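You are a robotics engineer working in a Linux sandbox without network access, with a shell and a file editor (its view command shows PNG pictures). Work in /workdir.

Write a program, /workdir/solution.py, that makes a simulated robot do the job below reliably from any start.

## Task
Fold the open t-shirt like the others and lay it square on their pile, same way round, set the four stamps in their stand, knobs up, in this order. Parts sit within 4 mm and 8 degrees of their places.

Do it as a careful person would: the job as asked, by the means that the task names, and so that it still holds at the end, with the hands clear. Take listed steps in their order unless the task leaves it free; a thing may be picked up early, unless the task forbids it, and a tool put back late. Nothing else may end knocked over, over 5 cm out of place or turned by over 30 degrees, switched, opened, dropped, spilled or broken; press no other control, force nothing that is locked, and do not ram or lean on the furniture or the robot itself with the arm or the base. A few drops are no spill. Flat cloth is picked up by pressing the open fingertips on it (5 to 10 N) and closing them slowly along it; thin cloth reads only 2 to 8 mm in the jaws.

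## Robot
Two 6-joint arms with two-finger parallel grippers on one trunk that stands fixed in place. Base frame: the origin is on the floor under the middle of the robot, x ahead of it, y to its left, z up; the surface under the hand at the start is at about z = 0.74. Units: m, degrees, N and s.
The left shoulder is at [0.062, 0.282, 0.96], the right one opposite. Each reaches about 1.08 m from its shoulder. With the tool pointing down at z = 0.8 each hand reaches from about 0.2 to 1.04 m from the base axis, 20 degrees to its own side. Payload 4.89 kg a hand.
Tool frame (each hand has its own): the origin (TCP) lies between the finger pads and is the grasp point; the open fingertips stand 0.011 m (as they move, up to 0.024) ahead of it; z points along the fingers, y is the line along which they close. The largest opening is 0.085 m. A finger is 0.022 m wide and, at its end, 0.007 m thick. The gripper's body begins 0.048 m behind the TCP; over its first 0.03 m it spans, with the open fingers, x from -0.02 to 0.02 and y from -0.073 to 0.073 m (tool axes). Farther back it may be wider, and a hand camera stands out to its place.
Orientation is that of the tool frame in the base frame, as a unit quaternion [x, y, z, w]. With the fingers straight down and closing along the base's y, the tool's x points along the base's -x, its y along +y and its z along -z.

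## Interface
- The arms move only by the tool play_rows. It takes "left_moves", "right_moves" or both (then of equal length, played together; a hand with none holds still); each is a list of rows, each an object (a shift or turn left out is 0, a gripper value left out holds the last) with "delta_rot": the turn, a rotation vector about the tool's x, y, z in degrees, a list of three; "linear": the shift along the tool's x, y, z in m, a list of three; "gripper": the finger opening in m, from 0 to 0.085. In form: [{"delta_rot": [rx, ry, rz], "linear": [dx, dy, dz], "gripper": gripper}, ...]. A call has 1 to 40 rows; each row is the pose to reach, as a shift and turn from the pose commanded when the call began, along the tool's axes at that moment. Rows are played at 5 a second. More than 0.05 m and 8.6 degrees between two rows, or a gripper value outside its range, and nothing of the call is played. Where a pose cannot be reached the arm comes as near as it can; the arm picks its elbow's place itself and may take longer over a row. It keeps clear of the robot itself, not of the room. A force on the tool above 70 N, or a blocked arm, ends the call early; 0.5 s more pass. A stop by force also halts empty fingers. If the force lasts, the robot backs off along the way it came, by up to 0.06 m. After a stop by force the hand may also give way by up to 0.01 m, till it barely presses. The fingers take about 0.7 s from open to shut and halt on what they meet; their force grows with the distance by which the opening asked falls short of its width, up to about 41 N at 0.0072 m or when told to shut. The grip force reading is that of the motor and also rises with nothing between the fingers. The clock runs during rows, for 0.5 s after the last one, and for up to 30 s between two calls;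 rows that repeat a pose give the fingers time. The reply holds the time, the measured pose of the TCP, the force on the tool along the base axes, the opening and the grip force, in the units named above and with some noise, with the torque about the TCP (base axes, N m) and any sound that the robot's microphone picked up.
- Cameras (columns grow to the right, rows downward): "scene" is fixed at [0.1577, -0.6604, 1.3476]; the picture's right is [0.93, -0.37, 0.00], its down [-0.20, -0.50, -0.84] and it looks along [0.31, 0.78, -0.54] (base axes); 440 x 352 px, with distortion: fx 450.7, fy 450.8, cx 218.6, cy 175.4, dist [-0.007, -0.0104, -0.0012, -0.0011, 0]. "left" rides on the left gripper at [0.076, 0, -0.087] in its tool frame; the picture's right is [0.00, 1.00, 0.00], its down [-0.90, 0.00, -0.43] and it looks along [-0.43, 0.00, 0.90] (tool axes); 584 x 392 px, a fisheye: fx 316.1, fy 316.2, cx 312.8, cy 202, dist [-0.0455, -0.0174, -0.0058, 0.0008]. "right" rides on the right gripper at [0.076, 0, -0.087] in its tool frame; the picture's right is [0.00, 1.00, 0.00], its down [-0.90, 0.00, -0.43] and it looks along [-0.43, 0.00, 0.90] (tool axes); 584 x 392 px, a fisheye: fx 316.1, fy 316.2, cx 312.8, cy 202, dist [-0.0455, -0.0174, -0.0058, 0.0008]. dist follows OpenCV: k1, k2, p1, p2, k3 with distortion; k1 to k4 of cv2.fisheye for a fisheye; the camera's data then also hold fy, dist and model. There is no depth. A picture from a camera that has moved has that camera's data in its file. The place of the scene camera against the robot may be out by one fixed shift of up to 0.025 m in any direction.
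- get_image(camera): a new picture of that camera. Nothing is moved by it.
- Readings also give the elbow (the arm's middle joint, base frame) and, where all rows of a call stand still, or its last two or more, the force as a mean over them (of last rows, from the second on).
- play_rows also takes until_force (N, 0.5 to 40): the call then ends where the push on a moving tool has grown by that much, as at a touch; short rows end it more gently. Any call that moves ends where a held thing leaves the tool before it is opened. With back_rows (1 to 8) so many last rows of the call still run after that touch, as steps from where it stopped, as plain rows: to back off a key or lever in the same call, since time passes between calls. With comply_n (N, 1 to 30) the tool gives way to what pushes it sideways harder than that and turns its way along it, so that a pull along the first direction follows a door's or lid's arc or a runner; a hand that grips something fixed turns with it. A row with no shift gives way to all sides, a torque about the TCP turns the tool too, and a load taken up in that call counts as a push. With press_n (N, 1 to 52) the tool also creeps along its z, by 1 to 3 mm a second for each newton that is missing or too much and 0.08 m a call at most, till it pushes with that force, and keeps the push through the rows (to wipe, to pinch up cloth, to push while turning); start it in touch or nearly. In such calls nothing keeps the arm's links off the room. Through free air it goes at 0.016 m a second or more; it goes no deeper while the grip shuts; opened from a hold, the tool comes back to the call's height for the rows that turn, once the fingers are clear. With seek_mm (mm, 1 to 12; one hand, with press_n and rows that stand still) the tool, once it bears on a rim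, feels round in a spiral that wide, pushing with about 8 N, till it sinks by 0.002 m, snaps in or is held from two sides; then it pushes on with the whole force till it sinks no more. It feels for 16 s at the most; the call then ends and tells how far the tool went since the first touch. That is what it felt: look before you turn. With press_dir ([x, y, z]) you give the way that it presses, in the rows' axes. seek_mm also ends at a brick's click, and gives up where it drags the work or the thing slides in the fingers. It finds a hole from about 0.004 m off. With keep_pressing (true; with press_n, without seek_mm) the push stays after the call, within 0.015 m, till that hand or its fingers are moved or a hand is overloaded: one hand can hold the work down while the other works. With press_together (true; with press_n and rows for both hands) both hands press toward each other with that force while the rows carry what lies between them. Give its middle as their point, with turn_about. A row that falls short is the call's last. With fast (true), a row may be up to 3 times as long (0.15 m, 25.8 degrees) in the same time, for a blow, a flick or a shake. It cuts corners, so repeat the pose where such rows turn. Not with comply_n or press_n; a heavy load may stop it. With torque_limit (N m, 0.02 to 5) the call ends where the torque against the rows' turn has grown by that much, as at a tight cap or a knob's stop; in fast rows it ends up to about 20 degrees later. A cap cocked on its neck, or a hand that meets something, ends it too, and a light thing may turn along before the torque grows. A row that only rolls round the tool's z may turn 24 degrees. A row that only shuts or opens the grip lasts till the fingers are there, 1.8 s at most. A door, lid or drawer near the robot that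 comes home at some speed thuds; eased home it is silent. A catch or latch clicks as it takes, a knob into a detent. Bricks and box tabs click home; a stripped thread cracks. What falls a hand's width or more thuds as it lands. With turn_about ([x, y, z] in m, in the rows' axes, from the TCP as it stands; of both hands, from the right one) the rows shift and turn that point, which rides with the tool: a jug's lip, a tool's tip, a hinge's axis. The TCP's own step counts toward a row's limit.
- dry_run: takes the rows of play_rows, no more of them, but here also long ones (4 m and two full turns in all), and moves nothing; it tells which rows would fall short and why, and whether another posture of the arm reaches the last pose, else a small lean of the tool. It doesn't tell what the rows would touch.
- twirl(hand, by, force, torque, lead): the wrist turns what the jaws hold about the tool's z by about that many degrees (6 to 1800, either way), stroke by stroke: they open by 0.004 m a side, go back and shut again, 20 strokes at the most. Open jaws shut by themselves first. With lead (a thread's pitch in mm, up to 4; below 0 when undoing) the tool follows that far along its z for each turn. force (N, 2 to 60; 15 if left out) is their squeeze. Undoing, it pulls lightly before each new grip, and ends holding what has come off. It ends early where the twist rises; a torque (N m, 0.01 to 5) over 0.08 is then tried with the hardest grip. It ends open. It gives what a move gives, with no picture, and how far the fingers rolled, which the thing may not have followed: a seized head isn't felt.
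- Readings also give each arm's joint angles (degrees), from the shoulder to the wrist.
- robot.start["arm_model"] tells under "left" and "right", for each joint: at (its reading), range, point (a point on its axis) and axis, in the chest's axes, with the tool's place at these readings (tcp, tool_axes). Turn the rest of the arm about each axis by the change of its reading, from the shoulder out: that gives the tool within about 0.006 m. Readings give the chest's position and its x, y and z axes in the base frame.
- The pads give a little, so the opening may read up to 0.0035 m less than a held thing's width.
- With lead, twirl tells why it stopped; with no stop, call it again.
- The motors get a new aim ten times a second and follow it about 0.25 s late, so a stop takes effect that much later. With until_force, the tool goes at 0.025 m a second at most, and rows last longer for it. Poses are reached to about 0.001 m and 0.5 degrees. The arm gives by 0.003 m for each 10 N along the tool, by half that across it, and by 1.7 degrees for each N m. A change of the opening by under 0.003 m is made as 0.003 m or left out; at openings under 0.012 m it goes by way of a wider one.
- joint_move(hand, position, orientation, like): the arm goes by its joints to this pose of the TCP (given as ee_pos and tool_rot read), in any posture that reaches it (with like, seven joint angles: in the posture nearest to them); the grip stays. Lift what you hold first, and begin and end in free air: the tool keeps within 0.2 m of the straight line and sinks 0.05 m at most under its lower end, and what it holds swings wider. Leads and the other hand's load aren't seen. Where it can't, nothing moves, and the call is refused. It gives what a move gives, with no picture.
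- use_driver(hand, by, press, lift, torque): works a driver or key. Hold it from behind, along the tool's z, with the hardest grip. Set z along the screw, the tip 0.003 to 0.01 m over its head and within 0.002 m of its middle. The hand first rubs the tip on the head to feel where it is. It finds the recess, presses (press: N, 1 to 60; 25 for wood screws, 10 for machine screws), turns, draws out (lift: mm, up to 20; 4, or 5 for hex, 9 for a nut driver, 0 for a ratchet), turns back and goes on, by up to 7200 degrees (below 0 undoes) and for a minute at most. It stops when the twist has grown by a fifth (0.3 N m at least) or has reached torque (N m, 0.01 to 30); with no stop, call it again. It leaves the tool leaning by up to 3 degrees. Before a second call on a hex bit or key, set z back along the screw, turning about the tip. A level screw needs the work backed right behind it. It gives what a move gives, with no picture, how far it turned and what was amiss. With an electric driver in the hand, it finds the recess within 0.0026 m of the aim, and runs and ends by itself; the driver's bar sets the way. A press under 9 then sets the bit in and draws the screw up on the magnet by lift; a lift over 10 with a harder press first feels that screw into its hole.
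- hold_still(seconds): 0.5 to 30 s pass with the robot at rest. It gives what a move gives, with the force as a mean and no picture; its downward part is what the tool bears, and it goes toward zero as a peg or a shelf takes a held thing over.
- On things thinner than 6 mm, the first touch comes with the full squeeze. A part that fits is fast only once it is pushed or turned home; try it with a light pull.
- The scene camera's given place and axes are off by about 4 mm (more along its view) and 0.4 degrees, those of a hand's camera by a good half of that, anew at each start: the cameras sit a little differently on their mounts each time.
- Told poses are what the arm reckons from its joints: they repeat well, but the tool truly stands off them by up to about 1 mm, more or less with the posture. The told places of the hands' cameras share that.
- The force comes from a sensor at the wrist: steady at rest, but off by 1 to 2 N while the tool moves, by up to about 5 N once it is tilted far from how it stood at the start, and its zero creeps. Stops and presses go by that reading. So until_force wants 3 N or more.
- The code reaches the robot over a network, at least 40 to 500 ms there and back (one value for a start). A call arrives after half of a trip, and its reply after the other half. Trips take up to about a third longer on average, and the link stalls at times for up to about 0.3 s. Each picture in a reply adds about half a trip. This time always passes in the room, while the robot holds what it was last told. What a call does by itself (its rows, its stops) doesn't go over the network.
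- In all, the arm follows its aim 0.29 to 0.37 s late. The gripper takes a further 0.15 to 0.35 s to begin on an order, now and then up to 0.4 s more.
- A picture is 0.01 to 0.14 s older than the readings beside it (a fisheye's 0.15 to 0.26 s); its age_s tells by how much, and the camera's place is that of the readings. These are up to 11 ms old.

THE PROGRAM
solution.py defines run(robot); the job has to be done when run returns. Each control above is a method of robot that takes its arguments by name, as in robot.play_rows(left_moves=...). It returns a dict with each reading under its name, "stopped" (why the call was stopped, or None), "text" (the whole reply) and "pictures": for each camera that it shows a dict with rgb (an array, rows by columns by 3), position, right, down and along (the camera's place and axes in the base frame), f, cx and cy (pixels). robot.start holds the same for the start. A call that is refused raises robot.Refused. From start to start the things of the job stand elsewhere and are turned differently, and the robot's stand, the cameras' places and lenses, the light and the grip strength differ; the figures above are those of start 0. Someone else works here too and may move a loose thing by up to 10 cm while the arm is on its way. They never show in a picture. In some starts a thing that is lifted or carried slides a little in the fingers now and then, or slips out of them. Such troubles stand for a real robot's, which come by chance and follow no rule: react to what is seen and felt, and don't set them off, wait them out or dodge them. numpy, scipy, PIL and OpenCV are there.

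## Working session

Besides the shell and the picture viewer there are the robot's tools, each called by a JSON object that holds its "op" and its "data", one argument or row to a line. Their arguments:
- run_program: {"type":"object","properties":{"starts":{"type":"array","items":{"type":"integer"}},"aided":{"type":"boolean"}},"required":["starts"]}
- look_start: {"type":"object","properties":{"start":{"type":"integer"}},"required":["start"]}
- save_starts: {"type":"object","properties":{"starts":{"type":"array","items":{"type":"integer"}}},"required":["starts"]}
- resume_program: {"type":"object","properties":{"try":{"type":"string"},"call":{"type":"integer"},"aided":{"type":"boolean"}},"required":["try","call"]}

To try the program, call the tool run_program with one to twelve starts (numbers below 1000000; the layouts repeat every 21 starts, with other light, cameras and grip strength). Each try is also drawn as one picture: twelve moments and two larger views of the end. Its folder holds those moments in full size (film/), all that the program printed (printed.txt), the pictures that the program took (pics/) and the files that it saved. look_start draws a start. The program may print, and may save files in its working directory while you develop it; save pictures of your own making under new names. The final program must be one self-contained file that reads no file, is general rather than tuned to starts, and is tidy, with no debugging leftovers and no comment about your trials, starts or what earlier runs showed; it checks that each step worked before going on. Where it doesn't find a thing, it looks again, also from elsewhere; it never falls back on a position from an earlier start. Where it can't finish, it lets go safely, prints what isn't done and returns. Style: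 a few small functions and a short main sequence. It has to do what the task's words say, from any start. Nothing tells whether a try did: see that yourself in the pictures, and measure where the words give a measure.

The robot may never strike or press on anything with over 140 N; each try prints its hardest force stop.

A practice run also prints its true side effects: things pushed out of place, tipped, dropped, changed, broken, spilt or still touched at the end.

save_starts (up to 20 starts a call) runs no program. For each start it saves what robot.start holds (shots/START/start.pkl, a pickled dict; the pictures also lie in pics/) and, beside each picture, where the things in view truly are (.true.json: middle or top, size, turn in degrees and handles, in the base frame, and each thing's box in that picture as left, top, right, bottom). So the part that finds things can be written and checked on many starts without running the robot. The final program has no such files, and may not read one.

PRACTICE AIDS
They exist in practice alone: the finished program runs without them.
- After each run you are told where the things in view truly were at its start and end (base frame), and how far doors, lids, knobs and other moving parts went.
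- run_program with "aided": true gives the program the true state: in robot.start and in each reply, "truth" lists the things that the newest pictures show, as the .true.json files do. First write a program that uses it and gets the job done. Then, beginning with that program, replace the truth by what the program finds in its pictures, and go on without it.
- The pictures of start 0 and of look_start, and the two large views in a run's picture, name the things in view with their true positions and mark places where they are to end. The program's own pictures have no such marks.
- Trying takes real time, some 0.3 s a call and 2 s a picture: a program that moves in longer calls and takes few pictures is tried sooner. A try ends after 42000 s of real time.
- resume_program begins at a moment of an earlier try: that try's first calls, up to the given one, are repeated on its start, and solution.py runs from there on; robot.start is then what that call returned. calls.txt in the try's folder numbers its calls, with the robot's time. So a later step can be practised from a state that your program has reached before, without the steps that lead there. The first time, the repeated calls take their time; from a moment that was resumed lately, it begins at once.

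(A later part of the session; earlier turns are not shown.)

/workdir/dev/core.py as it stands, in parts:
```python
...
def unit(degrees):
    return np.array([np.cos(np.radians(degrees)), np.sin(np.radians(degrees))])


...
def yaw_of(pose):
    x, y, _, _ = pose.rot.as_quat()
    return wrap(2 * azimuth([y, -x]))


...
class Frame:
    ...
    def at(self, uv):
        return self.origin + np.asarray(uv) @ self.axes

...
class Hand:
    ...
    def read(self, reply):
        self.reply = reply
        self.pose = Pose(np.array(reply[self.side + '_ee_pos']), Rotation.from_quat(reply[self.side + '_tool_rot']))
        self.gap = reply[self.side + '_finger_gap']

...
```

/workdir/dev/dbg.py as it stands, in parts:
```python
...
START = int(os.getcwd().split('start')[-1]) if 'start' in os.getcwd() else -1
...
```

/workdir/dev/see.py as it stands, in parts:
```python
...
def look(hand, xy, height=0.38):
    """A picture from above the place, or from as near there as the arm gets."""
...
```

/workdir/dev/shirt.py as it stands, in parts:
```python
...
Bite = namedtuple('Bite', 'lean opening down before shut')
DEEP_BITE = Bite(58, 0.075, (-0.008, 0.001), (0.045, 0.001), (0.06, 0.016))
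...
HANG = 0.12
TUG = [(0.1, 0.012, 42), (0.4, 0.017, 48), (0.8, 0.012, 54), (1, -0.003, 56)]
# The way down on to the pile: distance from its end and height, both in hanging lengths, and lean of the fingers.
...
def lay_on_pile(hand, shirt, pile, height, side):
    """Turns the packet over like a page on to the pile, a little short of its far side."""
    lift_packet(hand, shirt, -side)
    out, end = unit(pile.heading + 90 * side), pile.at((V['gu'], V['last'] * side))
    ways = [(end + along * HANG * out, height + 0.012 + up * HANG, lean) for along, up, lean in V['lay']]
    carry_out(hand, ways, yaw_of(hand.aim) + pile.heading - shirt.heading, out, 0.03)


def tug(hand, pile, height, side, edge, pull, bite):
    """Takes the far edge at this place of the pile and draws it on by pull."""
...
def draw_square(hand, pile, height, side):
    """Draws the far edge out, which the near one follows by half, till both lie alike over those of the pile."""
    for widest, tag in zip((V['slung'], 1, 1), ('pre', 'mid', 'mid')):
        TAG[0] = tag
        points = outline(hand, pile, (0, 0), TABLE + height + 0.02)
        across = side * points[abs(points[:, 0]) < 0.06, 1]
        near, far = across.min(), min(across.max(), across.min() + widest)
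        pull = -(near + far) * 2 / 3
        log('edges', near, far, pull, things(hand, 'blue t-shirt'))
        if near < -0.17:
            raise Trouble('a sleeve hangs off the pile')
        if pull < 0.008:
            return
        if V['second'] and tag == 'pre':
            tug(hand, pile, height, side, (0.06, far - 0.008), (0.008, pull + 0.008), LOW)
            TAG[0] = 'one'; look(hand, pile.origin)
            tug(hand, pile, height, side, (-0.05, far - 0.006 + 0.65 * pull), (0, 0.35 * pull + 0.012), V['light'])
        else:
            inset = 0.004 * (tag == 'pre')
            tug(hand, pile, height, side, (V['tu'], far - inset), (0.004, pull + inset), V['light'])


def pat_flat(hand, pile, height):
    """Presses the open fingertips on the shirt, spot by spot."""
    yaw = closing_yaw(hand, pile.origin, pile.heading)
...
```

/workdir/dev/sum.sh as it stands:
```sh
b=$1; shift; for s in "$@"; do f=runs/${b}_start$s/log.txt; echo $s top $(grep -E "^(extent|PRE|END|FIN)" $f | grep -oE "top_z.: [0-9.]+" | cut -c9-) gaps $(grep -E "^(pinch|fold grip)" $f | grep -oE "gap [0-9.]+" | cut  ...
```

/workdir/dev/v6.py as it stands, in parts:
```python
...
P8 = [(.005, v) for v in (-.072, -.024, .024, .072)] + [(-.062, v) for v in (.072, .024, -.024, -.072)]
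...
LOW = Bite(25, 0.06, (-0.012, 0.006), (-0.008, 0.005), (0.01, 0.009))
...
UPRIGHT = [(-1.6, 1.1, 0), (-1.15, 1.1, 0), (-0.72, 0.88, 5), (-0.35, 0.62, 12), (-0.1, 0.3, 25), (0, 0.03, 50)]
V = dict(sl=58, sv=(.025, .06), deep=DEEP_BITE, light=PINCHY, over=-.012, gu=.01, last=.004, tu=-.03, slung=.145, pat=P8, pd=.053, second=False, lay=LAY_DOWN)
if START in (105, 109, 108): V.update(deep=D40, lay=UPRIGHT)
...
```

{"op": "run_program", "data": {
  "starts": [105,109,108,113,107,106,116,110,114,120,111,112],
  "aided": true
}}

```text
start 105: the program ran to its end; ended at 228 s after 151 calls; force stops 0; side effects: none; picture: runs/029_start105/film.png
truly, at the start (base frame, m): blue t-shirt middle [0.506, -0.25, 0.742], its own corners (two of the hem, then the upper outer ends) [[0.283, -0.428, 0.742], [0.266, -0.096, 0.742], [0.608, 0.008, 0.743], [0.634, -0.496, 0.743]], the middle of its top edge [0.709, -0.239, 0.742], 100% lying open; round stamp middle [0.33, 0.109, 0.763], turned 72.0 degrees; round stamp middle [0.319, 0.242, 0.763], turned 2.0 degrees; round stamp middle [0.407, -0.052, 0.763], turned -17.0 degrees; round stamp middle [0.457, 0.216, 0.763], turned 17.0 degrees; stamp stand middle [0.565, 0.15, 0.749], turned -90.0 degrees; kit case middle [0.855, 0.11, 0.757], turned 90.0 degrees; napkin middle [0.88, -0.26, 0.741], its own corners [[1.044, -0.128, 0.741], [0.748, -0.097, 0.742], [0.722, -0.392, 0.741], [1.008, -0.422, 0.741]], 99% lying open
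truly, at the end (base frame, m): blue t-shirt middle [0.451, -0.623, 0.795], its own corners (two of the hem, then the upper outer ends) [[0.403, -0.572, 0.794], [0.397, -0.626, 0.789], [0.465, -0.58, 0.797], [0.492, -0.683, 0.782]], the middle of its top edge [0.571, -0.603, 0.783], 25% lying open; round stamp middle [0.33, 0.109, 0.763], turned 72.0 degrees; round stamp middle [0.319, 0.242, 0.763], turned 2.0 degrees; round stamp middle [0.407, -0.052, 0.763], turned -17.0 degrees; round stamp middle [0.457, 0.216, 0.763], turned 17.0 degrees; folded blue t-shirt middle [0.465, -0.622, 0.771], turned -98.0 degrees; folded blue t-shirt middle [0.464, -0.624, 0.75], turned -100.0 degrees; hexagonal resist block middle [0.75, -0.545, 0.758], turned 107.0 degrees

start 109: the program ran to its end; ended at 243 s after 161 calls; force stops 0; side effects: none; picture: runs/029_start109/film.png
truly, at the start (base frame, m): blue t-shirt middle [0.744, 0.1, 0.742], its own corners (two of the hem, then the upper outer ends) [[0.966, 0.278, 0.742], [0.984, -0.054, 0.742], [0.642, -0.158, 0.743], [0.616, 0.346, 0.743]], the middle of its top edge [0.541, 0.089, 0.742], 100% lying open; round stamp middle [0.825, -0.194, 0.763], turned -135.0 degrees; round stamp middle [0.903, -0.417, 0.763], turned 20.0 degrees; round stamp middle [0.921, -0.295, 0.763], turned 89.0 degrees; round stamp middle [0.758, -0.325, 0.763], turned 95.0 degrees; stamp stand middle [0.685, -0.3, 0.749], turned 90.0 degrees; napkin middle [0.37, 0.11, 0.741], its own corners [[0.206, -0.023, 0.741], [0.502, -0.053, 0.742], [0.528, 0.242, 0.741], [0.242, 0.272, 0.741]], 99% lying open; hexagonal resist block middle [0.5, 0.395, 0.758], turned -73.0 degrees; blue indigo pot middle [0.425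, 0.395, 0.766], turned -90.0 degrees; kit case middle [0.395, -0.26, 0.757], turned -90.0 degrees; folded blue t-shirt middle [0.771, 0.498, 0.771], turned 106.0 degrees
truly, at the end (base frame, m): blue t-shirt middle [0.786, 0.509, 0.795], its own corners (two of the hem, then the upper outer ends) [[0.841, 0.475, 0.793], [0.839, 0.532, 0.79], [0.773, 0.464, 0.791], [0.763, 0.556, 0.783]], the middle of its top edge [0.688, 0.439, 0.783], 25% lying open; round stamp middle [0.825, -0.194, 0.763], turned -135.0 degrees; round stamp middle [0.903, -0.417, 0.763], turned 20.0 degrees; round stamp middle [0.921, -0.295, 0.763], turned 89.0 degrees; round stamp middle [0.758, -0.325, 0.763], turned 95.0 degrees; red madder pot middle [0.387, 0.475, 0.766], turned -90.0 degrees; square resist block middle [0.462, 0.475, 0.758], turned -73.0 degrees; purple logwood pot middle [0.312, 0.475, 0.766], turned -90.0 degrees; blue indigo pot middle [0.425, 0.395, 0.766], turned -90.0 degrees; hexagonal resist block middle [0.5, 0.395, 0.758], turned -73.0 degrees; triangular resist block middle [0.356, 0.397, 0.758], turned -73.0 degrees; yellow weld pot middle [0.275, 0.395, 0.766], turned -90.0 degrees; kit case middle [0.395, -0.26, 0.757], turned -90.0 degrees; folded blue t-shirt middle [0.771, 0.498, 0.771], turned 106.0 degrees; folded blue t-shirt middle [0.772, 0.49, 0.75], turned 104.0 degrees

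start 108: the program ran to its end; ended at 190 s after 165 calls; force stops 0; side effects: none; picture: runs/029_start108/film.png
truly, at the start (base frame, m): blue t-shirt middle [0.744, 0.25, 0.742], its own corners (two of the hem, then the upper outer ends) [[0.966, 0.428, 0.742], [0.984, 0.096, 0.742], [0.642, -0.008, 0.743], [0.616, 0.496, 0.743]], the middle of its top edge [0.541, 0.239, 0.742], 100% lying open; round stamp middle [0.789, 0.005, 0.763], turned -69.0 degrees; round stamp middle [0.901, -0.16, 0.763], turned -62.0 degrees; round stamp middle [0.863, 0.042, 0.763], turned -89.0 degrees; round stamp middle [0.83, -0.077, 0.763], turned 30.0 degrees; stamp stand middle [0.685, -0.15, 0.749], turned 90.0 degrees; kit case middle [0.395, -0.11, 0.757], turned -90.0 degrees; hexagonal resist block middle [0.5, 0.545, 0.758], turned -73.0 degrees; folded blue t-shirt middle [0.791, 0.684, 0.771], turned 107.0 degrees; blue indigo pot middle [0.425, 0.545, 0.766], turned -90.0 degrees; folded blue t-shirt middle [0.793, 0.676, 0.75], turned 104.0 degrees; square resist block middle [0.462, 0.625, 0.758], turned -73.0 degrees; napkin middle [0.37, 0.26, 0.741], its own corners [[0.206, 0.127, 0.741], [0.502, 0.097, 0.742], [0.528, 0.392, 0.741], [0.242, 0.422, 0.741]], 99% lying open
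truly, at the end (base frame, m): blue t-shirt middle [0.801, 0.691, 0.794], its own corners (two of the hem, then the upper outer ends) [[0.868, 0.66, 0.792], [0.845, 0.72, 0.79], [0.795, 0.649, 0.789], [0.737, 0.762, 0.785]], the middle of its top edge [0.696, 0.621, 0.785], 26% lying open; round stamp middle [0.789, 0.005, 0.763], turned -69.0 degrees; round stamp middle [0.901, -0.16, 0.763], turned -62.0 degrees; round stamp middle [0.863, 0.042, 0.763], turned -89.0 degrees; round stamp middle [0.83, -0.077, 0.763], turned 30.0 degrees; blue indigo pot middle [0.425, 0.545, 0.766], turned -90.0 degrees; hexagonal resist block middle [0.5, 0.545, 0.758], turned -73.0 degrees; red madder pot middle [0.387, 0.625, 0.766], turned -90.0 degrees; square resist block middle [0.462, 0.625, 0.758], turned -73.0 degrees; triangular resist block middle [0.356, 0.547, 0.758], turned -73.0 degrees; purple logwood pot middle [0.312, 0.625, 0.766], turned -90.0 degrees; yellow weld pot middle [0.275, 0.545, 0.766], turned -90.0 degrees; napkin middle [0.37, 0.26, 0.741], its own corners [[0.206, 0.127, 0.741], [0.502, 0.097, 0.742], [0.528, 0.392, 0.741], [0.242, 0.422, 0.741]], 99% lying open

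start 113: the program ran to its end; ended at 242 s after 155 calls; force stops 0; side effects: none; picture: runs/029_start113/film.png
truly, at the start (base frame, m): blue t-shirt middle [0.506, -0.25, 0.742], its own corners (two of the hem, then the upper outer ends) [[0.283, -0.428, 0.742], [0.266, -0.096, 0.742], [0.608, 0.008, 0.743], [0.634, -0.496, 0.743]], the middle of its top edge [0.709, -0.239, 0.742], 100% lying open; round stamp middle [0.372, 0.023, 0.763], turned 159.0 degrees; round stamp middle [0.34, 0.112, 0.763], turned -35.0 degrees; round stamp middle [0.453, 0.128, 0.763], turned 5.0 degrees; round stamp middle [0.429, 0.231, 0.763], turned -81.0 degrees; stamp stand middle [0.565, 0.15, 0.749], turned -90.0 degrees; kit case middle [0.855, 0.11, 0.757], turned 90.0 degrees
truly, at the end (base frame, m): blue t-shirt middle [0.426, -0.62, 0.795], its own corners (two of the hem, then the upper outer ends) [[0.377, -0.586, 0.791], [0.374, -0.634, 0.789], [0.439, -0.572, 0.797], [0.453, -0.684, 0.783]], the middle of its top edge [0.541, -0.592, 0.785], 25% lying open; round stamp middle [0.372, 0.023, 0.763], turned 159.0 degrees; round stamp middle [0.34, 0.112, 0.763], turned -35.0 degrees; round stamp middle [0.453, 0.128, 0.763], turned 5.0 degrees; round stamp middle [0.429, 0.231, 0.763], turned -81.0 degrees; folded blue t-shirt middle [0.437, -0.609, 0.771], turned -80.0 degrees; folded blue t-shirt middle [0.437, -0.6, 0.75], turned -83.0 degrees; hexagonal resist block middle [0.75, -0.545, 0.758], turned 107.0 degrees

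start 107: the program ran to its end; ended at 223 s after 176 calls; force stops 0; side effects: none; picture: runs/029_start107/film.png
truly, at the start (base frame, m): blue t-shirt middle [0.744, 0.15, 0.742], its own corners (two of the hem, then the upper outer ends) [[0.966, 0.328, 0.742], [0.984, -0.004, 0.742], [0.642, -0.108, 0.743], [0.616, 0.396, 0.743]], the middle of its top edge [0.541, 0.139, 0.742], 100% lying open; round stamp middle [0.922, -0.083, 0.763], turned -154.0 degrees; round stamp middle [0.78, -0.139, 0.763], turned 20.0 degrees; round stamp middle [0.857, -0.17, 0.763], turned -144.0 degrees; round stamp middle [0.873, -0.365, 0.763], turned 126.0 degrees; stamp stand middle [0.685, -0.25, 0.749], turned 90.0 degrees; hexagonal resist block middle [0.5, 0.445, 0.758], turned -73.0 degrees; folded blue t-shirt middle [0.739, 0.531, 0.771], turned 77.0 degrees; folded blue t-shirt middle [0.741, 0.53, 0.75], turned 75.0 degrees; blue indigo pot middle [0.425, 0.445, 0.766], turned -90.0 degrees; kit case middle [0.395, -0.21, 0.757], turned -90.0 degrees; napkin middle [0.37, 0.16, 0.741], its own corners [[0.206, 0.027, 0.741], [0.502, -0.003, 0.742], [0.528, 0.292, 0.741], [0.242, 0.322, 0.741]], 99% lying open; square resist block middle [0.462, 0.525, 0.758], turned -73.0 degrees; triangular resist block middle [0.356, 0.447, 0.758], turned -73.0 degrees
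truly, at the end (base frame, m): blue t-shirt middle [0.751, 0.526, 0.794], its own corners (two of the hem, then the upper outer ends) [[0.778, 0.457, 0.791], [0.81, 0.535, 0.783], [0.719, 0.484, 0.787], [0.744, 0.578, 0.784]], the middle of its top edge [0.639, 0.558, 0.79], 26% lying open; round stamp middle [0.922, -0.083, 0.763], turned -154.0 degrees; round stamp middle [0.78, -0.139, 0.763], turned 20.0 degrees; round stamp middle [0.857, -0.17, 0.763], turned -144.0 degrees; round stamp middle [0.873, -0.365, 0.763], turned 126.0 degrees; red madder pot middle [0.387, 0.525, 0.766], turned -90.0 degrees; square resist block middle [0.462, 0.525, 0.758], turned -73.0 degrees; blue indigo pot middle [0.425, 0.445, 0.766], turned -90.0 degrees; purple logwood pot middle [0.312, 0.525, 0.766], turned -90.0 degrees; hexagonal resist block middle [0.5, 0.445, 0.758], turned -73.0 degrees; triangular resist block middle [0.356, 0.447, 0.758], turned -73.0 degrees; yellow weld pot middle [0.275, 0.445, 0.766], turned -90.0 degrees; folded blue t-shirt middle [0.739, 0.531, 0.771], turned 77.0 degrees; folded blue t-shirt middle [0.741, 0.53, 0.75], turned 75.0 degrees; kit case middle [0.395, -0.21, 0.757], turned -90.0 degrees

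start 106: the program ran to its end; ended at 183 s after 155 calls; force stops 0; side effects: none; picture: runs/029_start106/film.png
truly, at the start (base frame, m): blue t-shirt middle [0.744, 0.2, 0.742], its own corners (two of the hem, then the upper outer ends) [[0.966, 0.378, 0.742], [0.984, 0.046, 0.742], [0.642, -0.058, 0.743], [0.616, 0.446, 0.743]], the middle of its top edge [0.541, 0.189, 0.742], 100% lying open; round stamp middle [0.914, -0.312, 0.763], turned 148.0 degrees; round stamp middle [0.873, -0.218, 0.763], turned 143.0 degrees; round stamp middle [0.855, -0.135, 0.763], turned 81.0 degrees; round stamp middle [0.78, -0.216, 0.763], turned -12.0 degrees; stamp stand middle [0.685, -0.2, 0.749], turned 90.0 degrees; napkin middle [0.37, 0.21, 0.741], its own corners [[0.206, 0.077, 0.741], [0.502, 0.047, 0.742], [0.528, 0.342, 0.741], [0.242, 0.372, 0.741]], 99% lying open; kit case middle [0.395, -0.16, 0.757], turned -90.0 degrees
truly, at the end (base frame, m): blue t-shirt middle [0.755, 0.648, 0.795], its own corners (two of the hem, then the upper outer ends) [[0.808, 0.619, 0.792], [0.796, 0.674, 0.786], [0.743, 0.595, 0.799], [0.712, 0.716, 0.783]], the middle of its top edge [0.652, 0.59, 0.784], 25% lying open; round stamp middle [0.914, -0.312, 0.763], turned 148.0 degrees; round stamp middle [0.873, -0.218, 0.763], turned 143.0 degrees; round stamp middle [0.855, -0.135, 0.763], turned 81.0 degrees; round stamp middle [0.78, -0.216, 0.763], turned -12.0 degrees; blue indigo pot middle [0.425, 0.495, 0.766], turned -90.0 degrees; red madder pot middle [0.387, 0.575, 0.766], turned -90.0 degrees; square resist block middle [0.462, 0.575, 0.758], turned -73.0 degrees; hexagonal resist block middle [0.5, 0.495, 0.758], turned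 -73.0 degrees; triangular resist block middle [0.356, 0.497, 0.758], turned -73.0 degrees; purple logwood pot middle [0.312, 0.575, 0.766], turned -90.0 degrees; yellow weld pot middle [0.275, 0.495, 0.766], turned -90.0 degrees; folded blue t-shirt middle [0.746, 0.638, 0.771], turned 108.0 degrees; folded blue t-shirt middle [0.748, 0.631, 0.75], turned 105.0 degrees

start 116: the program ran to its end; ended at 279 s after 168 calls; force stops 0; side effects: none; picture: runs/029_start116/film.png
truly, at the start (base frame, m): blue t-shirt middle [0.506, -0.25, 0.742], its own corners (two of the hem, then the upper outer ends) [[0.283, -0.428, 0.742], [0.266, -0.096, 0.742], [0.608, 0.008, 0.743], [0.634, -0.496, 0.743]], the middle of its top edge [0.709, -0.239, 0.742], 100% lying open; round stamp middle [0.33, 0.267, 0.763], turned 78.0 degrees; round stamp middle [0.392, 0.081, 0.763], turned 101.0 degrees; round stamp middle [0.371, 0.16, 0.763], turned -15.0 degrees; round stamp middle [0.44, 0.239, 0.763], turned -103.0 degrees; stamp stand middle [0.565, 0.15, 0.749], turned -90.0 degrees; kit case middle [0.855, 0.11, 0.757], turned 90.0 degrees
truly, at the end (base frame, m): blue t-shirt middle [0.512, -0.625, 0.792], its own corners (two of the hem, then the upper outer ends) [[0.487, -0.559, 0.791], [0.448, -0.629, 0.784], [0.547, -0.583, 0.789], [0.528, -0.677, 0.783]], the middle of its top edge [0.631, -0.659, 0.783], 29% lying open; round stamp middle [0.33, 0.267, 0.763], turned 78.0 degrees; round stamp middle [0.392, 0.081, 0.763], turned 101.0 degrees; round stamp middle [0.371, 0.16, 0.763], turned -15.0 degrees; round stamp middle [0.44, 0.239, 0.763], turned -103.0 degrees; folded blue t-shirt middle [0.524, -0.636, 0.771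], turned -109.0 degrees; folded blue t-shirt middle [0.522, -0.631, 0.75], turned -111.0 degrees; hexagonal resist block middle [0.75, -0.545, 0.758], turned 107.0 degrees

start 110: the program ran to its end; ended at 170 s after 169 calls; force stops 0; side effects: none; picture: runs/029_start110/film.png
truly, at the start (base frame, m): blue t-shirt middle [0.744, 0.2, 0.742], its own corners (two of the hem, then the upper outer ends) [[0.966, 0.378, 0.742], [0.984, 0.046, 0.742], [0.642, -0.058, 0.743], [0.616, 0.446, 0.743]], the middle of its top edge [0.541, 0.189, 0.742], 100% lying open; round stamp middle [0.837, -0.062, 0.763], turned 48.0 degrees; round stamp middle [0.89, -0.214, 0.763], turned 178.0 degrees; round stamp middle [0.901, -0.299, 0.763], turned -14.0 degrees; round stamp middle [0.958, -0.092, 0.763], turned -167.0 degrees; kit case middle [0.395, -0.16, 0.757], turned -90.0 degrees; stamp stand middle [0.685, -0.2, 0.749], turned 90.0 degrees; hexagonal resist block middle [0.5, 0.495, 0.758], turned -73.0 degrees; folded blue t-shirt middle [0.773, 0.59, 0.771], turned 75.0 degrees; folded blue t-shirt middle [0.775, 0.587, 0.75], turned 72.0 degrees; blue indigo pot middle [0.425, 0.495, 0.766], turned -90.0 degrees; napkin middle [0.37, 0.21, 0.741], its own corners [[0.206, 0.077, 0.741], [0.502, 0.047, 0.742], [0.528, 0.342, 0.741], [0.242, 0.372, 0.741]], 99% lying open
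truly, at the end (base frame, m): blue t-shirt middle [0.784, 0.589, 0.795], its own corners (two of the hem, then the upper outer ends) [[0.814, 0.538, 0.792], [0.834, 0.594, 0.79], [0.762, 0.614, 0.787], [0.775, 0.678, 0.783]], the middle of its top edge [0.663, 0.597, 0.783], 25% lying open; round stamp middle [0.837, -0.062, 0.763], turned 48.0 degrees; round stamp middle [0.89, -0.214, 0.763], turned 178.0 degrees; round stamp middle [0.901, -0.299, 0.763], turned -14.0 degrees; round stamp middle [0.958, -0.092, 0.763], turned -167.0 degrees; blue indigo pot middle [0.425, 0.495, 0.766], turned -90.0 degrees; red madder pot middle [0.387, 0.575, 0.766], turned -90.0 degrees; square resist block middle [0.462, 0.575, 0.758], turned -73.0 degrees; hexagonal resist block middle [0.5, 0.495, 0.758], turned -73.0 degrees; triangular resist block middle [0.356, 0.497, 0.758], turned -73.0 degrees; purple logwood pot middle [0.312, 0.575, 0.766], turned -90.0 degrees; yellow weld pot middle [0.275, 0.495, 0.766], turned -90.0 degrees; folded blue t-shirt middle [0.773, 0.59, 0.771], turned 75.0 degrees; folded blue t-shirt middle [0.775, 0.587, 0.75], turned 72.0 degrees

start 114: the program ran to its end; ended at 203 s after 157 calls; force stops 0; side effects: none; picture: runs/029_start114/film.png
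truly, at the start (base frame, m): blue t-shirt middle [0.744, 0.25, 0.742], its own corners (two of the hem, then the upper outer ends) [[0.966, 0.428, 0.742], [0.984, 0.096, 0.742], [0.642, -0.008, 0.743], [0.616, 0.496, 0.743]], the middle of its top edge [0.541, 0.239, 0.742], 100% lying open; round stamp middle [0.874, 0.031, 0.763], turned -140.0 degrees; round stamp middle [0.849, -0.147, 0.763], turned 6.0 degrees; round stamp middle [0.84, -0.058, 0.763], turned 106.0 degrees; round stamp middle [0.955, -0.162, 0.763], turned -105.0 degrees; napkin middle [0.37, 0.26, 0.741], its own corners [[0.206, 0.127, 0.741], [0.502, 0.097, 0.742], [0.528, 0.392, 0.741], [0.242, 0.422, 0.741]], 99% lying open; stamp stand middle [0.685, -0.15, 0.749], turned 90.0 degrees; hexagonal resist block middle [0.5, 0.545, 0.758], turned -73.0 degrees; kit case middle [0.395, -0.11, 0.757], turned -90.0 degrees; blue indigo pot middle [0.425, 0.545, 0.766], turned -90.0 degrees; triangular resist block middle [0.356, 0.547, 0.758], turned -73.0 degrees; square resist block middle [0.462, 0.625, 0.758], turned -73.0 degrees
truly, at the end (base frame, m): blue t-shirt middle [0.791, 0.658, 0.794], its own corners (two of the hem, then the upper outer ends) [[0.834, 0.615, 0.796], [0.845, 0.672, 0.784], [0.784, 0.621, 0.801], [0.737, 0.703, 0.782]], the middle of its top edge [0.675, 0.62, 0.783], 27% lying open; round stamp middle [0.874, 0.031, 0.763], turned -140.0 degrees; round stamp middle [0.849, -0.147, 0.763], turned 6.0 degrees; round stamp middle [0.84, -0.058, 0.763], turned 106.0 degrees; round stamp middle [0.955, -0.162, 0.763], turned -105.0 degrees; blue indigo pot middle [0.425, 0.545, 0.766], turned -90.0 degrees; hexagonal resist block middle [0.5, 0.545, 0.758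], turned -73.0 degrees; red madder pot middle [0.387, 0.625, 0.766], turned -90.0 degrees; square resist block middle [0.462, 0.625, 0.758], turned -73.0 degrees; triangular resist block middle [0.356, 0.547, 0.758], turned -73.0 degrees; purple logwood pot middle [0.312, 0.625, 0.766], turned -90.0 degrees; yellow weld pot middle [0.275, 0.545, 0.766], turned -90.0 degrees; napkin middle [0.37, 0.26, 0.741], its own corners [[0.206, 0.127, 0.741], [0.502, 0.097, 0.742], [0.528, 0.392, 0.741], [0.242, 0.422, 0.741]], 99% lying open; folded blue t-shirt middle [0.776, 0.655, 0.771], turned 98.0 degrees

start 120: the program ran to its end; ended at 213 s after 170 calls; force stops 0; side effects: none; picture: runs/029_start120/film.png
truly, at the start (base frame, m): blue t-shirt middle [0.506, -0.25, 0.742], its own corners (two of the hem, then the upper outer ends) [[0.283, -0.428, 0.742], [0.266, -0.096, 0.742], [0.608, 0.008, 0.743], [0.634, -0.496, 0.743]], the middle of its top edge [0.709, -0.239, 0.742], 100% lying open; round stamp middle [0.313, 0.146, 0.763], turned -69.0 degrees; round stamp middle [0.37, -0.056, 0.763], turned -96.0 degrees; round stamp middle [0.464, 0.097, 0.763], turned -91.0 degrees; round stamp middle [0.392, 0.231, 0.763], turned -26.0 degrees; stamp stand middle [0.565, 0.15, 0.749], turned -90.0 degrees; kit case middle [0.855, 0.11, 0.757], turned 90.0 degrees; napkin middle [0.88, -0.26, 0.741], its own corners [[1.044, -0.128, 0.741], [0.748, -0.097, 0.742], [0.722, -0.392, 0.741], [1.008, -0.422, 0.741]], 99% lying open
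truly, at the end (base frame, m): blue t-shirt middle [0.437, -0.645, 0.795], its own corners (two of the hem, then the upper outer ends) [[0.378, -0.624, 0.801], [0.395, -0.672, 0.787], [0.429, -0.598, 0.8], [0.477, -0.68, 0.782]], the middle of its top edge [0.54, -0.59, 0.785], 27% lying open; round stamp middle [0.313, 0.146, 0.763], turned -69.0 degrees; round stamp middle [0.37, -0.056, 0.763], turned -96.0 degrees; round stamp middle [0.464, 0.097, 0.763], turned -91.0 degrees; round stamp middle [0.392, 0.231, 0.763], turned -26.0 degrees; folded blue t-shirt middle [0.446, -0.641, 0.771], turned -60.0 degrees; folded blue t-shirt middle [0.442, -0.643, 0.75], turned -63.0 degrees; hexagonal resist block middle [0.75, -0.545, 0.758], turned 107.0 degrees

start 111: the program ran to its end; ended at 208 s after 194 calls; force stops 0; side effects: none; picture: runs/029_start111/film.png
truly, at the start (base frame, m): blue t-shirt middle [0.744, 0.1, 0.742], its own corners (two of the hem, then the upper outer ends) [[0.966, 0.278, 0.742], [0.984, -0.054, 0.742], [0.642, -0.158, 0.743], [0.616, 0.346, 0.743]], the middle of its top edge [0.541, 0.089, 0.742], 100% lying open; round stamp middle [0.941, -0.304, 0.763], turned -176.0 degrees; round stamp middle [0.824, -0.414, 0.763], turned 106.0 degrees; round stamp middle [0.765, -0.201, 0.763], turned 160.0 degrees; round stamp middle [0.82, -0.318, 0.763], turned -175.0 degrees; stamp stand middle [0.685, -0.3, 0.749], turned 90.0 degrees; kit case middle [0.395, -0.26, 0.757], turned -90.0 degrees; napkin middle [0.37, 0.11, 0.741], its own corners [[0.206, -0.023, 0.741], [0.502, -0.053, 0.742], [0.528, 0.242, 0.741], [0.242, 0.272, 0.741]], 99% lying open; hexagonal resist block middle [0.5,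 0.395, 0.758], turned -73.0 degrees
truly, at the end (base frame, m): blue t-shirt middle [0.805, 0.504, 0.796], its own corners (two of the hem, then the upper outer ends) [[0.861, 0.492, 0.791], [0.847, 0.526, 0.797], [0.792, 0.443, 0.802], [0.746, 0.551, 0.783]], the middle of its top edge [0.705, 0.436, 0.783], 23% lying open; round stamp middle [0.941, -0.304, 0.763], turned -176.0 degrees; round stamp middle [0.824, -0.414, 0.763], turned 106.0 degrees; round stamp middle [0.765, -0.201, 0.763], turned 160.0 degrees; round stamp middle [0.82, -0.318, 0.763], turned -175.0 degrees; red madder pot middle [0.387, 0.475, 0.766], turned -90.0 degrees; square resist block middle [0.462, 0.475, 0.758], turned -73.0 degrees; blue indigo pot middle [0.425, 0.395, 0.766], turned -90.0 degrees; hexagonal resist block middle [0.5, 0.395, 0.758], turned -73.0 degrees; triangular resist block middle [0.356, 0.397, 0.758], turned -73.0 degrees; kit case middle [0.395, -0.26, 0.757], turned -90.0 degrees

start 112: the program ran to its end; ended at 219 s after 181 calls; force stops 0; side effects: none; picture: runs/029_start112/film.png
truly, at the start (base frame, m): blue t-shirt middle [0.744, 0.2, 0.742], its own corners (two of the hem, then the upper outer ends) [[0.966, 0.378, 0.742], [0.984, 0.046, 0.742], [0.642, -0.058, 0.743], [0.616, 0.446, 0.743]], the middle of its top edge [0.541, 0.189, 0.742], 100% lying open; round stamp middle [0.879, 0.003, 0.763], turned 155.0 degrees; round stamp middle [0.867, -0.178, 0.763], turned 124.0 degrees; round stamp middle [0.769, -0.037, 0.763], turned 165.0 degrees; round stamp middle [0.911, -0.27, 0.763], turned 143.0 degrees; stamp stand middle [0.685, -0.2, 0.749], turned 90.0 degrees; napkin middle [0.37, 0.21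, 0.741], its own corners [[0.206, 0.077, 0.741], [0.502, 0.047, 0.742], [0.528, 0.342, 0.741], [0.242, 0.372, 0.741]], 99% lying open; kit case middle [0.395, -0.16, 0.757], turned -90.0 degrees; hexagonal resist block middle [0.5, 0.495, 0.758], turned -73.0 degrees; blue indigo pot middle [0.425, 0.495, 0.766], turned -90.0 degrees
truly, at the end (base frame, m): blue t-shirt middle [0.808, 0.592, 0.794], its own corners (two of the hem, then the upper outer ends) [[0.875, 0.569, 0.792], [0.861, 0.613, 0.783], [0.805, 0.538, 0.794], [0.77, 0.624, 0.782]], the middle of its top edge [0.697, 0.557, 0.781], 26% lying open; round stamp middle [0.879, 0.003, 0.763], turned 155.0 degrees; round stamp middle [0.867, -0.178, 0.763], turned 124.0 degrees; round stamp middle [0.769, -0.037, 0.763], turned 165.0 degrees; round stamp middle [0.911, -0.27, 0.763], turned 143.0 degrees; blue indigo pot middle [0.425, 0.495, 0.766], turned -90.0 degrees; red madder pot middle [0.387, 0.575, 0.766], turned -90.0 degrees; square resist block middle [0.462, 0.575, 0.758], turned -73.0 degrees; hexagonal resist block middle [0.5, 0.495, 0.758], turned -73.0 degrees; triangular resist block middle [0.356, 0.497, 0.758], turned -73.0 degrees; purple logwood pot middle [0.312, 0.575, 0.766], turned -90.0 degrees; yellow weld pot middle [0.275, 0.495, 0.766], turned -90.0 degrees
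```

```bash
cd /workdir; S="105 109 108 113 107 106 116 110 114 120 111 112"; RES=.0012 TAGS=packet,pre,one,fin python3 dev/st3.py 029 $S; python3 dev/tr.py 029 $S; bash dev/sum.sh 029 $S; python3 dev/p4.py 029 $S; for s in $S; do echo $s $(grep ^edges runs/029_start$s/log.txt | awk '{printf "(%.3f %.3f %.3f) ",$2,$3,$4}'); done
```

```text
105 cuffs (95 -44 32)(120 54 36) neck (203 -1 2) box (-20 -73 13)(203 -73 2)(202 79 5)(-19 81 9) top 48
    END c (-13 -2 55) neck (102 33 43) box (-99 -93 51)(102 -64 49)(111 87 42)(-116 61 55) tip (35 -56 42) top 76
109 cuffs (101 -48 34)(109 74 33) neck (201 -4 2) box (-22 -72 18)(201 -76 2)(197 82 10)(-21 78 10) top 44
    END c (-17 -6 55) neck (96 33 43) box (-100 -97 53)(105 -55 52)(102 84 48)(-119 57 58) tip (-8 -57 43) top 77
108 cuffs (100 6 30)(117 82 31) neck (203 -2 2) box (-21 -67 7)(203 -74 4)(202 78 4)(-20 85 19) top 44
    END c (-11 -3 54) neck (109 32 45) box (-96 -97 53)(106 -66 50)(121 86 42)(-110 72 60) tip (28 -90 45) top 75
113 cuffs (96 -46 30)(111 57 36) neck (204 -2 2) box (-21 -75 10)(203 -75 2)(203 78 5)(-18 89 17) top 47
    END c (-12 -8 55) neck (105 -1 45) box (-108 -86 45)(106 -61 46)(106 70 45)(-98 74 52) tip (2 -76 43) top 77
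107 cuffs (98 -49 37)(110 38 36) neck (202 -5 2) box (-22 -84 7)(198 -84 7)(201 76 4)(-22 82 18) top 45
    END c (-12 2 54) neck (103 -3 50) box (99 -57 48)(101 85 48)(-103 95 59)(-102 -91 61) tip (5 -46 44) top 79
106 cuffs (107 -54 29)(107 61 39) neck (200 -5 2) box (-22 -73 15)(200 -77 2)(196 81 11)(-21 76 9) top 47
    END c (-11 -6 55) neck (104 16 44) box (-104 -89 50)(104 -73 49)(102 83 39)(-103 74 54) tip (8 -84 43) top 75
116 cuffs (98 -47 35)(101 60 38) neck (202 -2 2) box (-22 -77 8)(202 -74 1)(201 79 4)(-20 79 8) top 48
    END c (-14 6 52) neck (108 13 43) box (106 -76 49)(95 102 49)(-114 96 54)(-94 -103 47) tip (17 -37 43) top 73
110 cuffs (104 8 34)(118 63 39) neck (200 0 2) box (-23 -72 10)(196 -81 4)(203 71 5)(-21 74 17) top 46
    END c (-10 -1 55) neck (108 21 43) box (103 -66 50)(107 92 43)(-109 68 60)(-103 -85 52) tip (20 -85 43) top 76
114 cuffs (95 -43 29)(120 62 37) neck (199 -4 2) box (-15 -69 13)(199 -76 3)(193 83 11)(-20 78 29) top 49
    END c (-15 0 54) neck (104 20 43) box (-104 -96 58)(103 -68 52)(98 98 46)(-113 74 62) tip (31 -52 42) top 76
120 cuffs (87 -37 29)(109 72 39) neck (202 -3 2) box (-20 -71 14)(201 -76 3)(202 77 6)(-18 83 21) top 45
    END c (-9 1 55) neck (106 -2 45) box (-111 -79 54)(97 -86 48)(100 87 45)(-99 79 52) tip (7 -49 42) top 76
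111 cuffs (104 -42 25)(105 83 23) neck (197 -6 2) box (-17 -71 29)(196 -78 6)(196 74 4)(-21 70 13) top 61
    END c (-5 -1 56) neck (114 13 43) box (-99 -82 53)(110 -65 48)(120 68 34)(-86 58 67) tip (25 -70 43) top 82
112 cuffs (100 -45 37)(118 49 38) neck (203 -5 2) box (-22 -69 8)(203 -77 3)(202 77 5)(-20 85 19) top 46
    END c (-1 -6 54) neck (114 -17 41) box (-103 -86 56)(104 -95 38)(121 53 35)(-80 84 62) tip (20 -51 42) top 76
105 top 0.816 gaps 0036 0036 0036 0088 0095 bad 0
109 top 0.817 gaps 004 0036 0036 0084 0108 bad 0
108 top 0.815 gaps 0036 0036 004 008 0104 bad 0
113 top 0.817 gaps 0041 0036 0041 0104 0104 bad 0
107 top 0.819 gaps 004 0037 0031 0099 0096 0093 bad 0
106 top 0.815 gaps 0036 0032 0032 008 0097 bad 0
116 top 0.813 gaps 0039 0039 0039 0081 0099 0087 bad 0
110 top 0.816 gaps 0036 004 0036 0092 0101 bad 0
114 top 0.816 gaps 0036 0036 0036 0076 0087 bad 0
120 top 0.816 gaps 0036 004 004 0079 0056 0089 bad 0
111 top 0.822 gaps 0019 0031 0036 0031 0065 0024 0072 bad 0
112 top 0.816 gaps 0036 0036 0036 0084 0045 0093 bad 0
105 est [3. 2.] -1.0 h 0.0418 | pre N 73 tip [ 31. -36.] sil -82 102 pr [-34.  47.] | fin N 33 tip [ 38. -56.] sil -86 84 pr [-37.  14.]
109 est [5. 0.] -1.0 h 0.0418 | pre N 78 tip [ 10. -58.] sil -82 110 pr [-35.  53.] | fin N 32 tip [ -4. -58.] sil -90 80 pr [-40.   8.]
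108 est [4. 1.] -1.0 h 0.0419 | pre N 77 tip [ 32. -67.] sil -80 104 pr [-36.  61.] | fin N 31 tip [ 31. -90.] sil -88 80 pr [-34.  16.]
113 est [ 4. -0.] -0.5 h 0.0409 | pre N 37 tip [  6. -48.] sil -82 114 pr [-32.  47.] | fin N -2 tip [  6. -77.] sil -92 82 pr [-30.   9.]
107 est [ 2. -3.] -1.0 h 0.0418 | pre N 50 tip [  9. -41.] sil -82 114 pr [-29.  43.] | fin N -9 tip [  7. -50.] sil -92 94 pr [-26.   3.]
106 est [2. 0.] -0.5 h 0.0418 | pre N 50 tip [ 10. -52.] sil -82 112 pr [-32.  50.] | fin N 16 tip [  9. -84.] sil -90 80 pr [-31.   9.]
116 est [ 4. -1.] -1.0 h 0.0406 | pre N 66 tip [ 14. -26.] sil -82 112 pr [-33.  43.] | fin N 10 tip [ 20. -39.] sil -92 98 pr [-28.   2.]
110 est [1. 1.] -0.5 h 0.0417 | pre N 52 tip [ 19. -53.] sil -82 100 pr [-33.  43.] | fin N 22 tip [ 21. -84.] sil -86 80 pr [-33.  15.]
114 est [-0. -1.] -0.5 h 0.0396 | pre N 70 tip [ 35. -32.] sil -80 116 pr [-35.  49.] | fin N 18 tip [ 31. -55.] sil -92 88 pr [-37.  13.]
120 est [ 5. -0.] 0.5 h 0.0419 | pre N 63 tip [ 14. -45.] sil -82 114 pr [-34.  42.] | fin N -2 tip [ 13. -49.] sil -88 82 pr [-29.   3.]
111 est [2. 1.] -1.5 h 0.0414 | pre N 51 tip [ 18. -41.] sil -80 106 pr [-27.  51.] | fin N 11 tip [ 26. -71.] sil -80 80 pr [-24.   5.]
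112 est [1. 0.] -1.0 h 0.0418 | pre N 42 tip [ 16. -46.] sil -82 112 pr [-28.  41.] | fin N -20 tip [ 21. -51.] sil -96 82 pr [-18.  -3.]
105 (-0.102 0.043 0.039) (-0.082 0.086 -0.003)
109 (-0.110 0.035 0.050) (-0.082 0.092 -0.007)
108 (-0.104 0.041 0.042) (-0.080 0.088 -0.005)
113 (-0.114 0.031 0.055) (-0.082 0.096 -0.009)
107 (-0.114 0.031 0.055) (-0.100 0.084 0.011) (-0.092 0.090 0.001)
106 (-0.112 0.033 0.053) (-0.080 0.092 -0.008)
116 (-0.112 0.033 0.053) (-0.100 0.084 0.011) (-0.094 0.094 -0.000)
110 (-0.100 0.045 0.037) (-0.080 0.086 -0.004)
114 (-0.116 0.029 0.058) (-0.084 0.092 -0.005)
120 (-0.114 0.031 0.055) (-0.082 0.088 -0.004)
111 (-0.106 0.039 0.045) (-0.080 0.080 -0.000)
112 (-0.112 0.033 0.053) (-0.082 0.094 -0.008)
```

View /workdir/out/m.png

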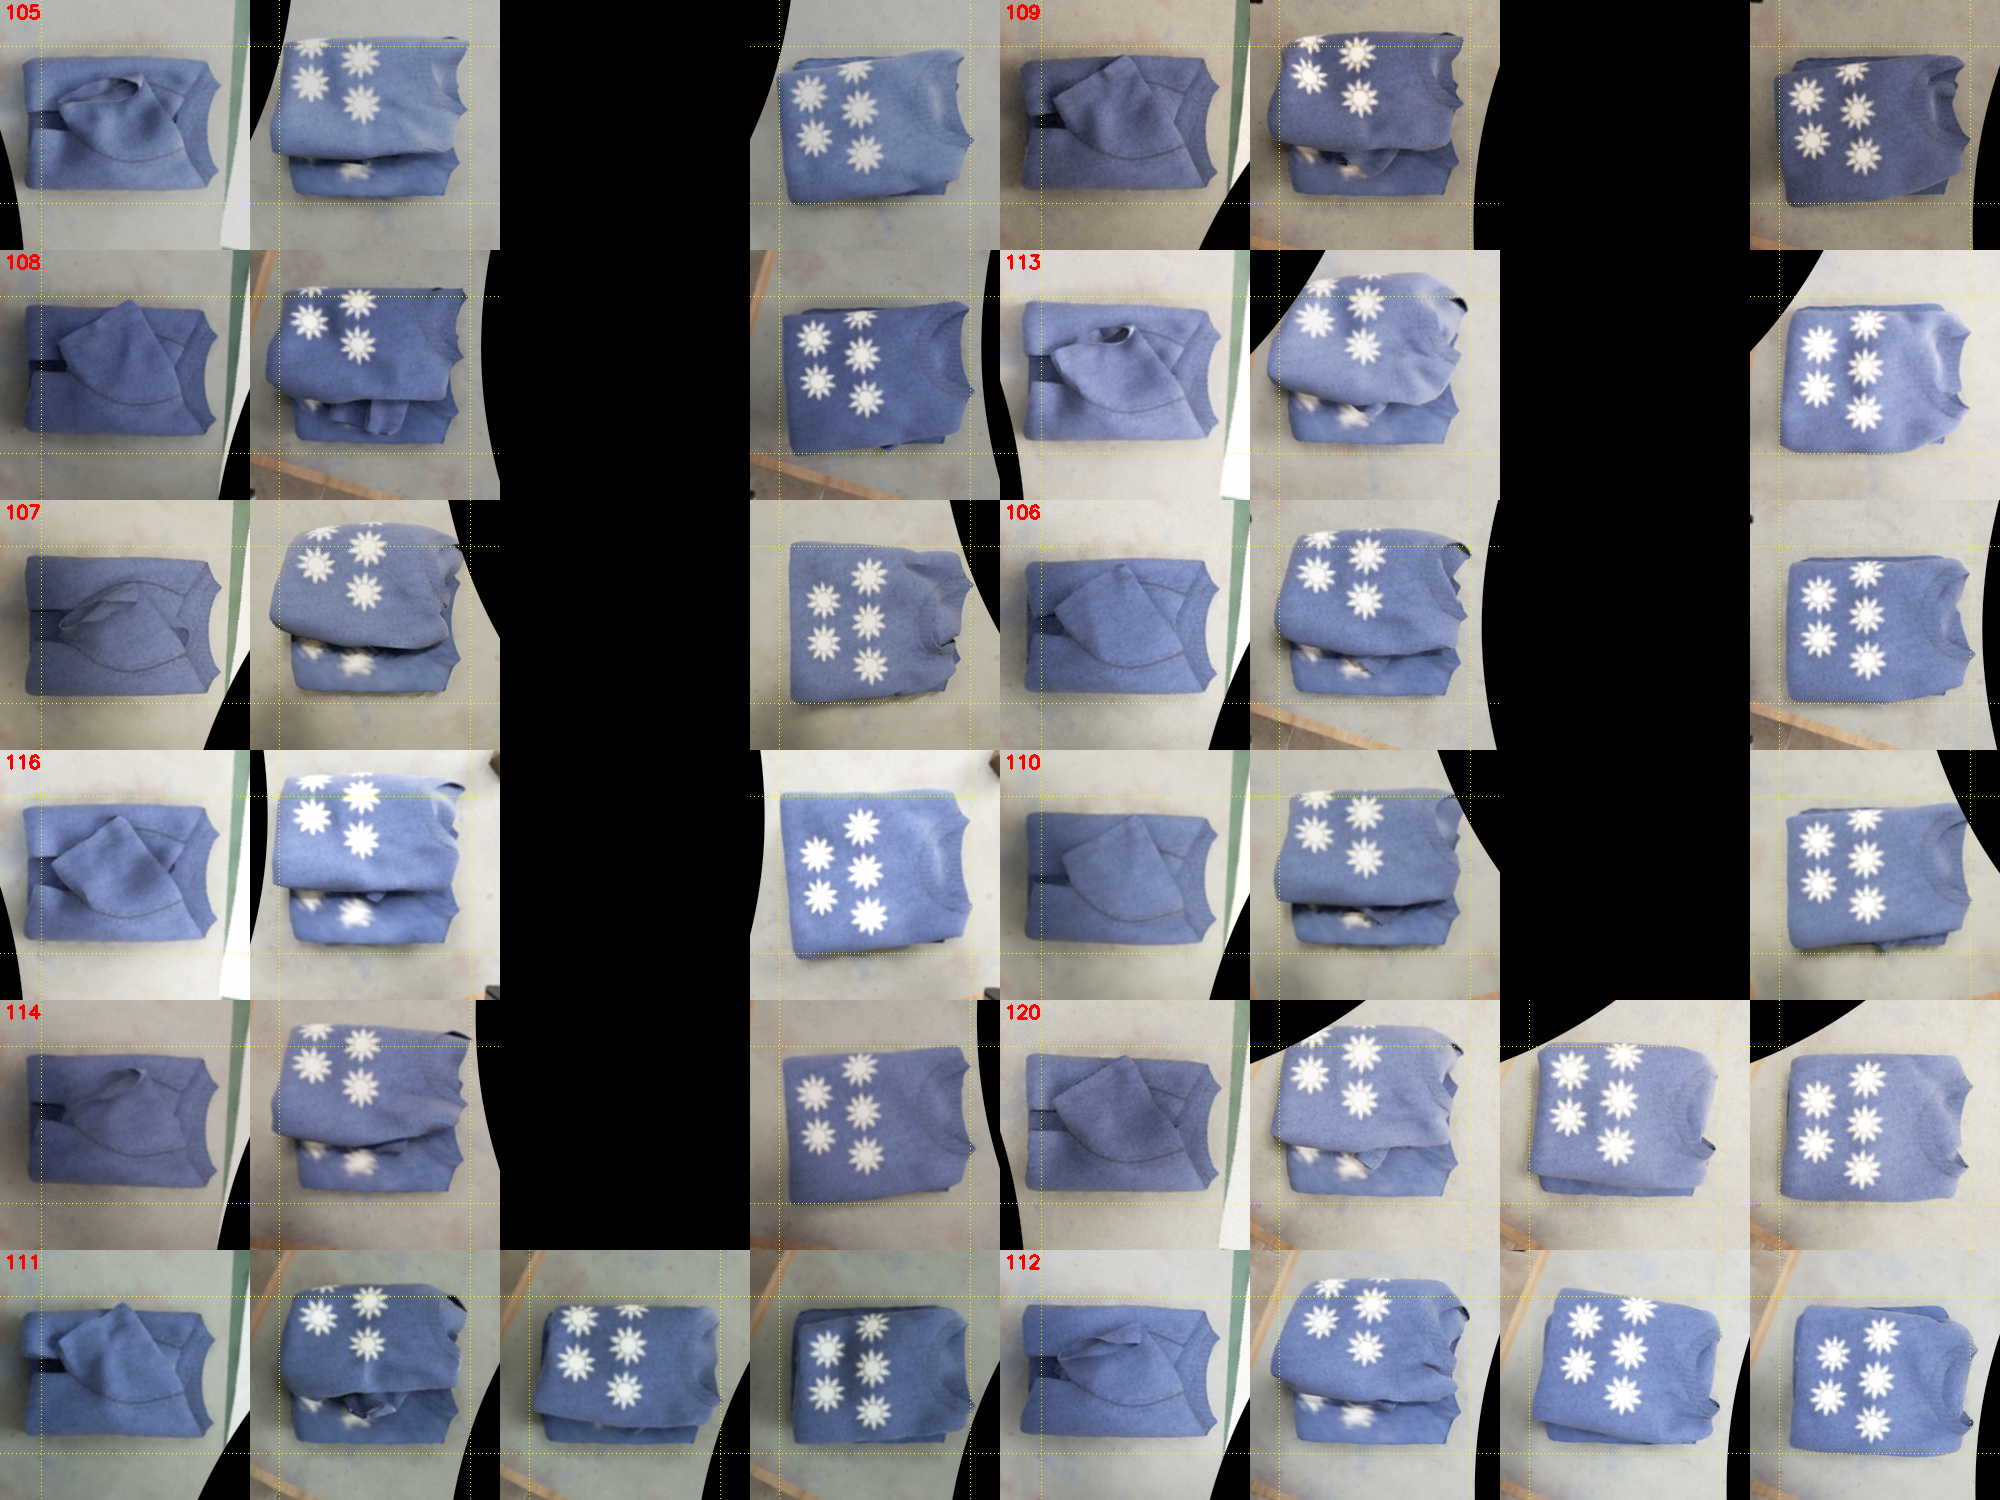

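```bash
cd /workdir; python3 - <<'E'
s=open('dev/shirt.py').read()
s=s.replace('''    out, end = unit(pile.heading + 90 * side), pile.at((V['gu'], V['last'] * side))
''','''    heading = pile.heading + V['slant'] * side
    out, end = unit(heading + 90 * side), pile.at((V['gu'], V['last'] * side))
''')
s=s.replace("yaw_of(hand.aim) + pile.heading - shirt.heading, out, 0.03)","yaw_of(hand.aim) + heading - shirt.heading, out, 0.03)")
s=s.replace("TUG = [(0.1, 0.012, 42), (0.4, 0.017, 48), (0.8, 0.012, 54), (1, -0.003, 56)]","TUG = [(0.1, 0.015, 42), (0.4, 0.02, 48), (0.8, 0.013, 54), (1, -0.003, 56)]")
s=s.replace("if V['second'] and tag == 'pre':","if V['second'] == 1 and tag == 'pre':")
s=s.replace('''(0.004, pull + inset), V['light'])
''','''(0.004, pull + inset), V['light'])
            if V['second'] == 2 and tag == 'pre':
                TAG[0] = 'one'; look(hand, pile.origin)
                tug(hand, pile, height, side, (0.06, far + pull - 0.02), (0.004, 0.027), LOW)
''')
open('dev/shirt.py','w').write(s)
v=open('dev/v6.py').read()
a=v.index("V = dict("); b=v.index('def run')
v=v[:a]+'''HIGH = Bite(25, 0.065, (-0.012, 0.014), (-0.008, 0.013), (0.008, 0.015))
V = dict(sl=58, sv=(.03, .052), deep=DEEP_BITE, light=HIGH, over=-.008, gu=.01, last=-.005, tu=-.045, slung=.147, pat=P8, pd=.053, second=0, lay=UPRIGHT, slant=0)
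if START in (126, 130, 129, 123): V.update(slant=7)
if START in (134, 128, 127, 135): V.update(second=1)
if START in (137, 131, 132, 140): V.update(second=2, slant=3)


'''+v[b:]
open('dev/v7.py','w').write(v)
E
cp dev/shirt.py dev/shirt_030.py; bash dev/mk.sh core.py see.py shirt.py stamps.py dbg.py v7.py tail.py; for s in 126 137; do python3 dev/t8.py $s >/dev/null;  grep -E "edges|laid|fold grip|Trace|Error" /tmp/x_start$s/log.txt | cut -c1-140; done
```

```text
fold grip t 0 p [0.7395, 0.1817, 0.7745] F [0.0, 0.0, 0.0] gap 0.004 gf 0.1 None
laid t 0 p [0.7593, 0.6614, 0.7816] F [0.0, 0.0, 0.0] gap 0.004 gf 0.1 None
edges -0.08600000000000001 0.060999999999999985 0.01666666666666668 []
fold grip t 0 p [0.8216, 0.6943, 0.7843] F [0.0, 0.0, 0.0] gap 0.004 gf 0.1 None
laid t 0 p [0.8228, 0.7164, 0.7765] F [0.0, 0.0, 0.0] gap 0.004 gf 0.1 None
edges -0.08600000000000001 0.096 -0.006666666666666664 []
fold grip t 0 p [0.7395, 0.1817, 0.7745] F [0.0, 0.0, 0.0] gap 0.004 gf 0.1 None
laid t 0 p [0.7581, 0.6617, 0.7816] F [0.0, 0.0, 0.0] gap 0.004 gf 0.1 None
edges -0.08600000000000001 0.060999999999999985 0.01666666666666668 []
fold grip t 0 p [0.8216, 0.6943, 0.7843] F [0.0, 0.0, 0.0] gap 0.004 gf 0.1 None
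laid t 0 p [0.8228, 0.7164, 0.7765] F [0.0, 0.0, 0.0] gap 0.004 gf 0.1 None
fold grip t 0 p [0.7192, 0.7174, 0.7783] F [0.0, 0.0, 0.0] gap 0.004 gf 0.1 None
laid t 0 p [0.7219, 0.7457, 0.7705] F [0.0, 0.0, 0.0] gap 0.004 gf 0.1 None
edges -0.08600000000000001 0.096 -0.006666666666666664 []
```

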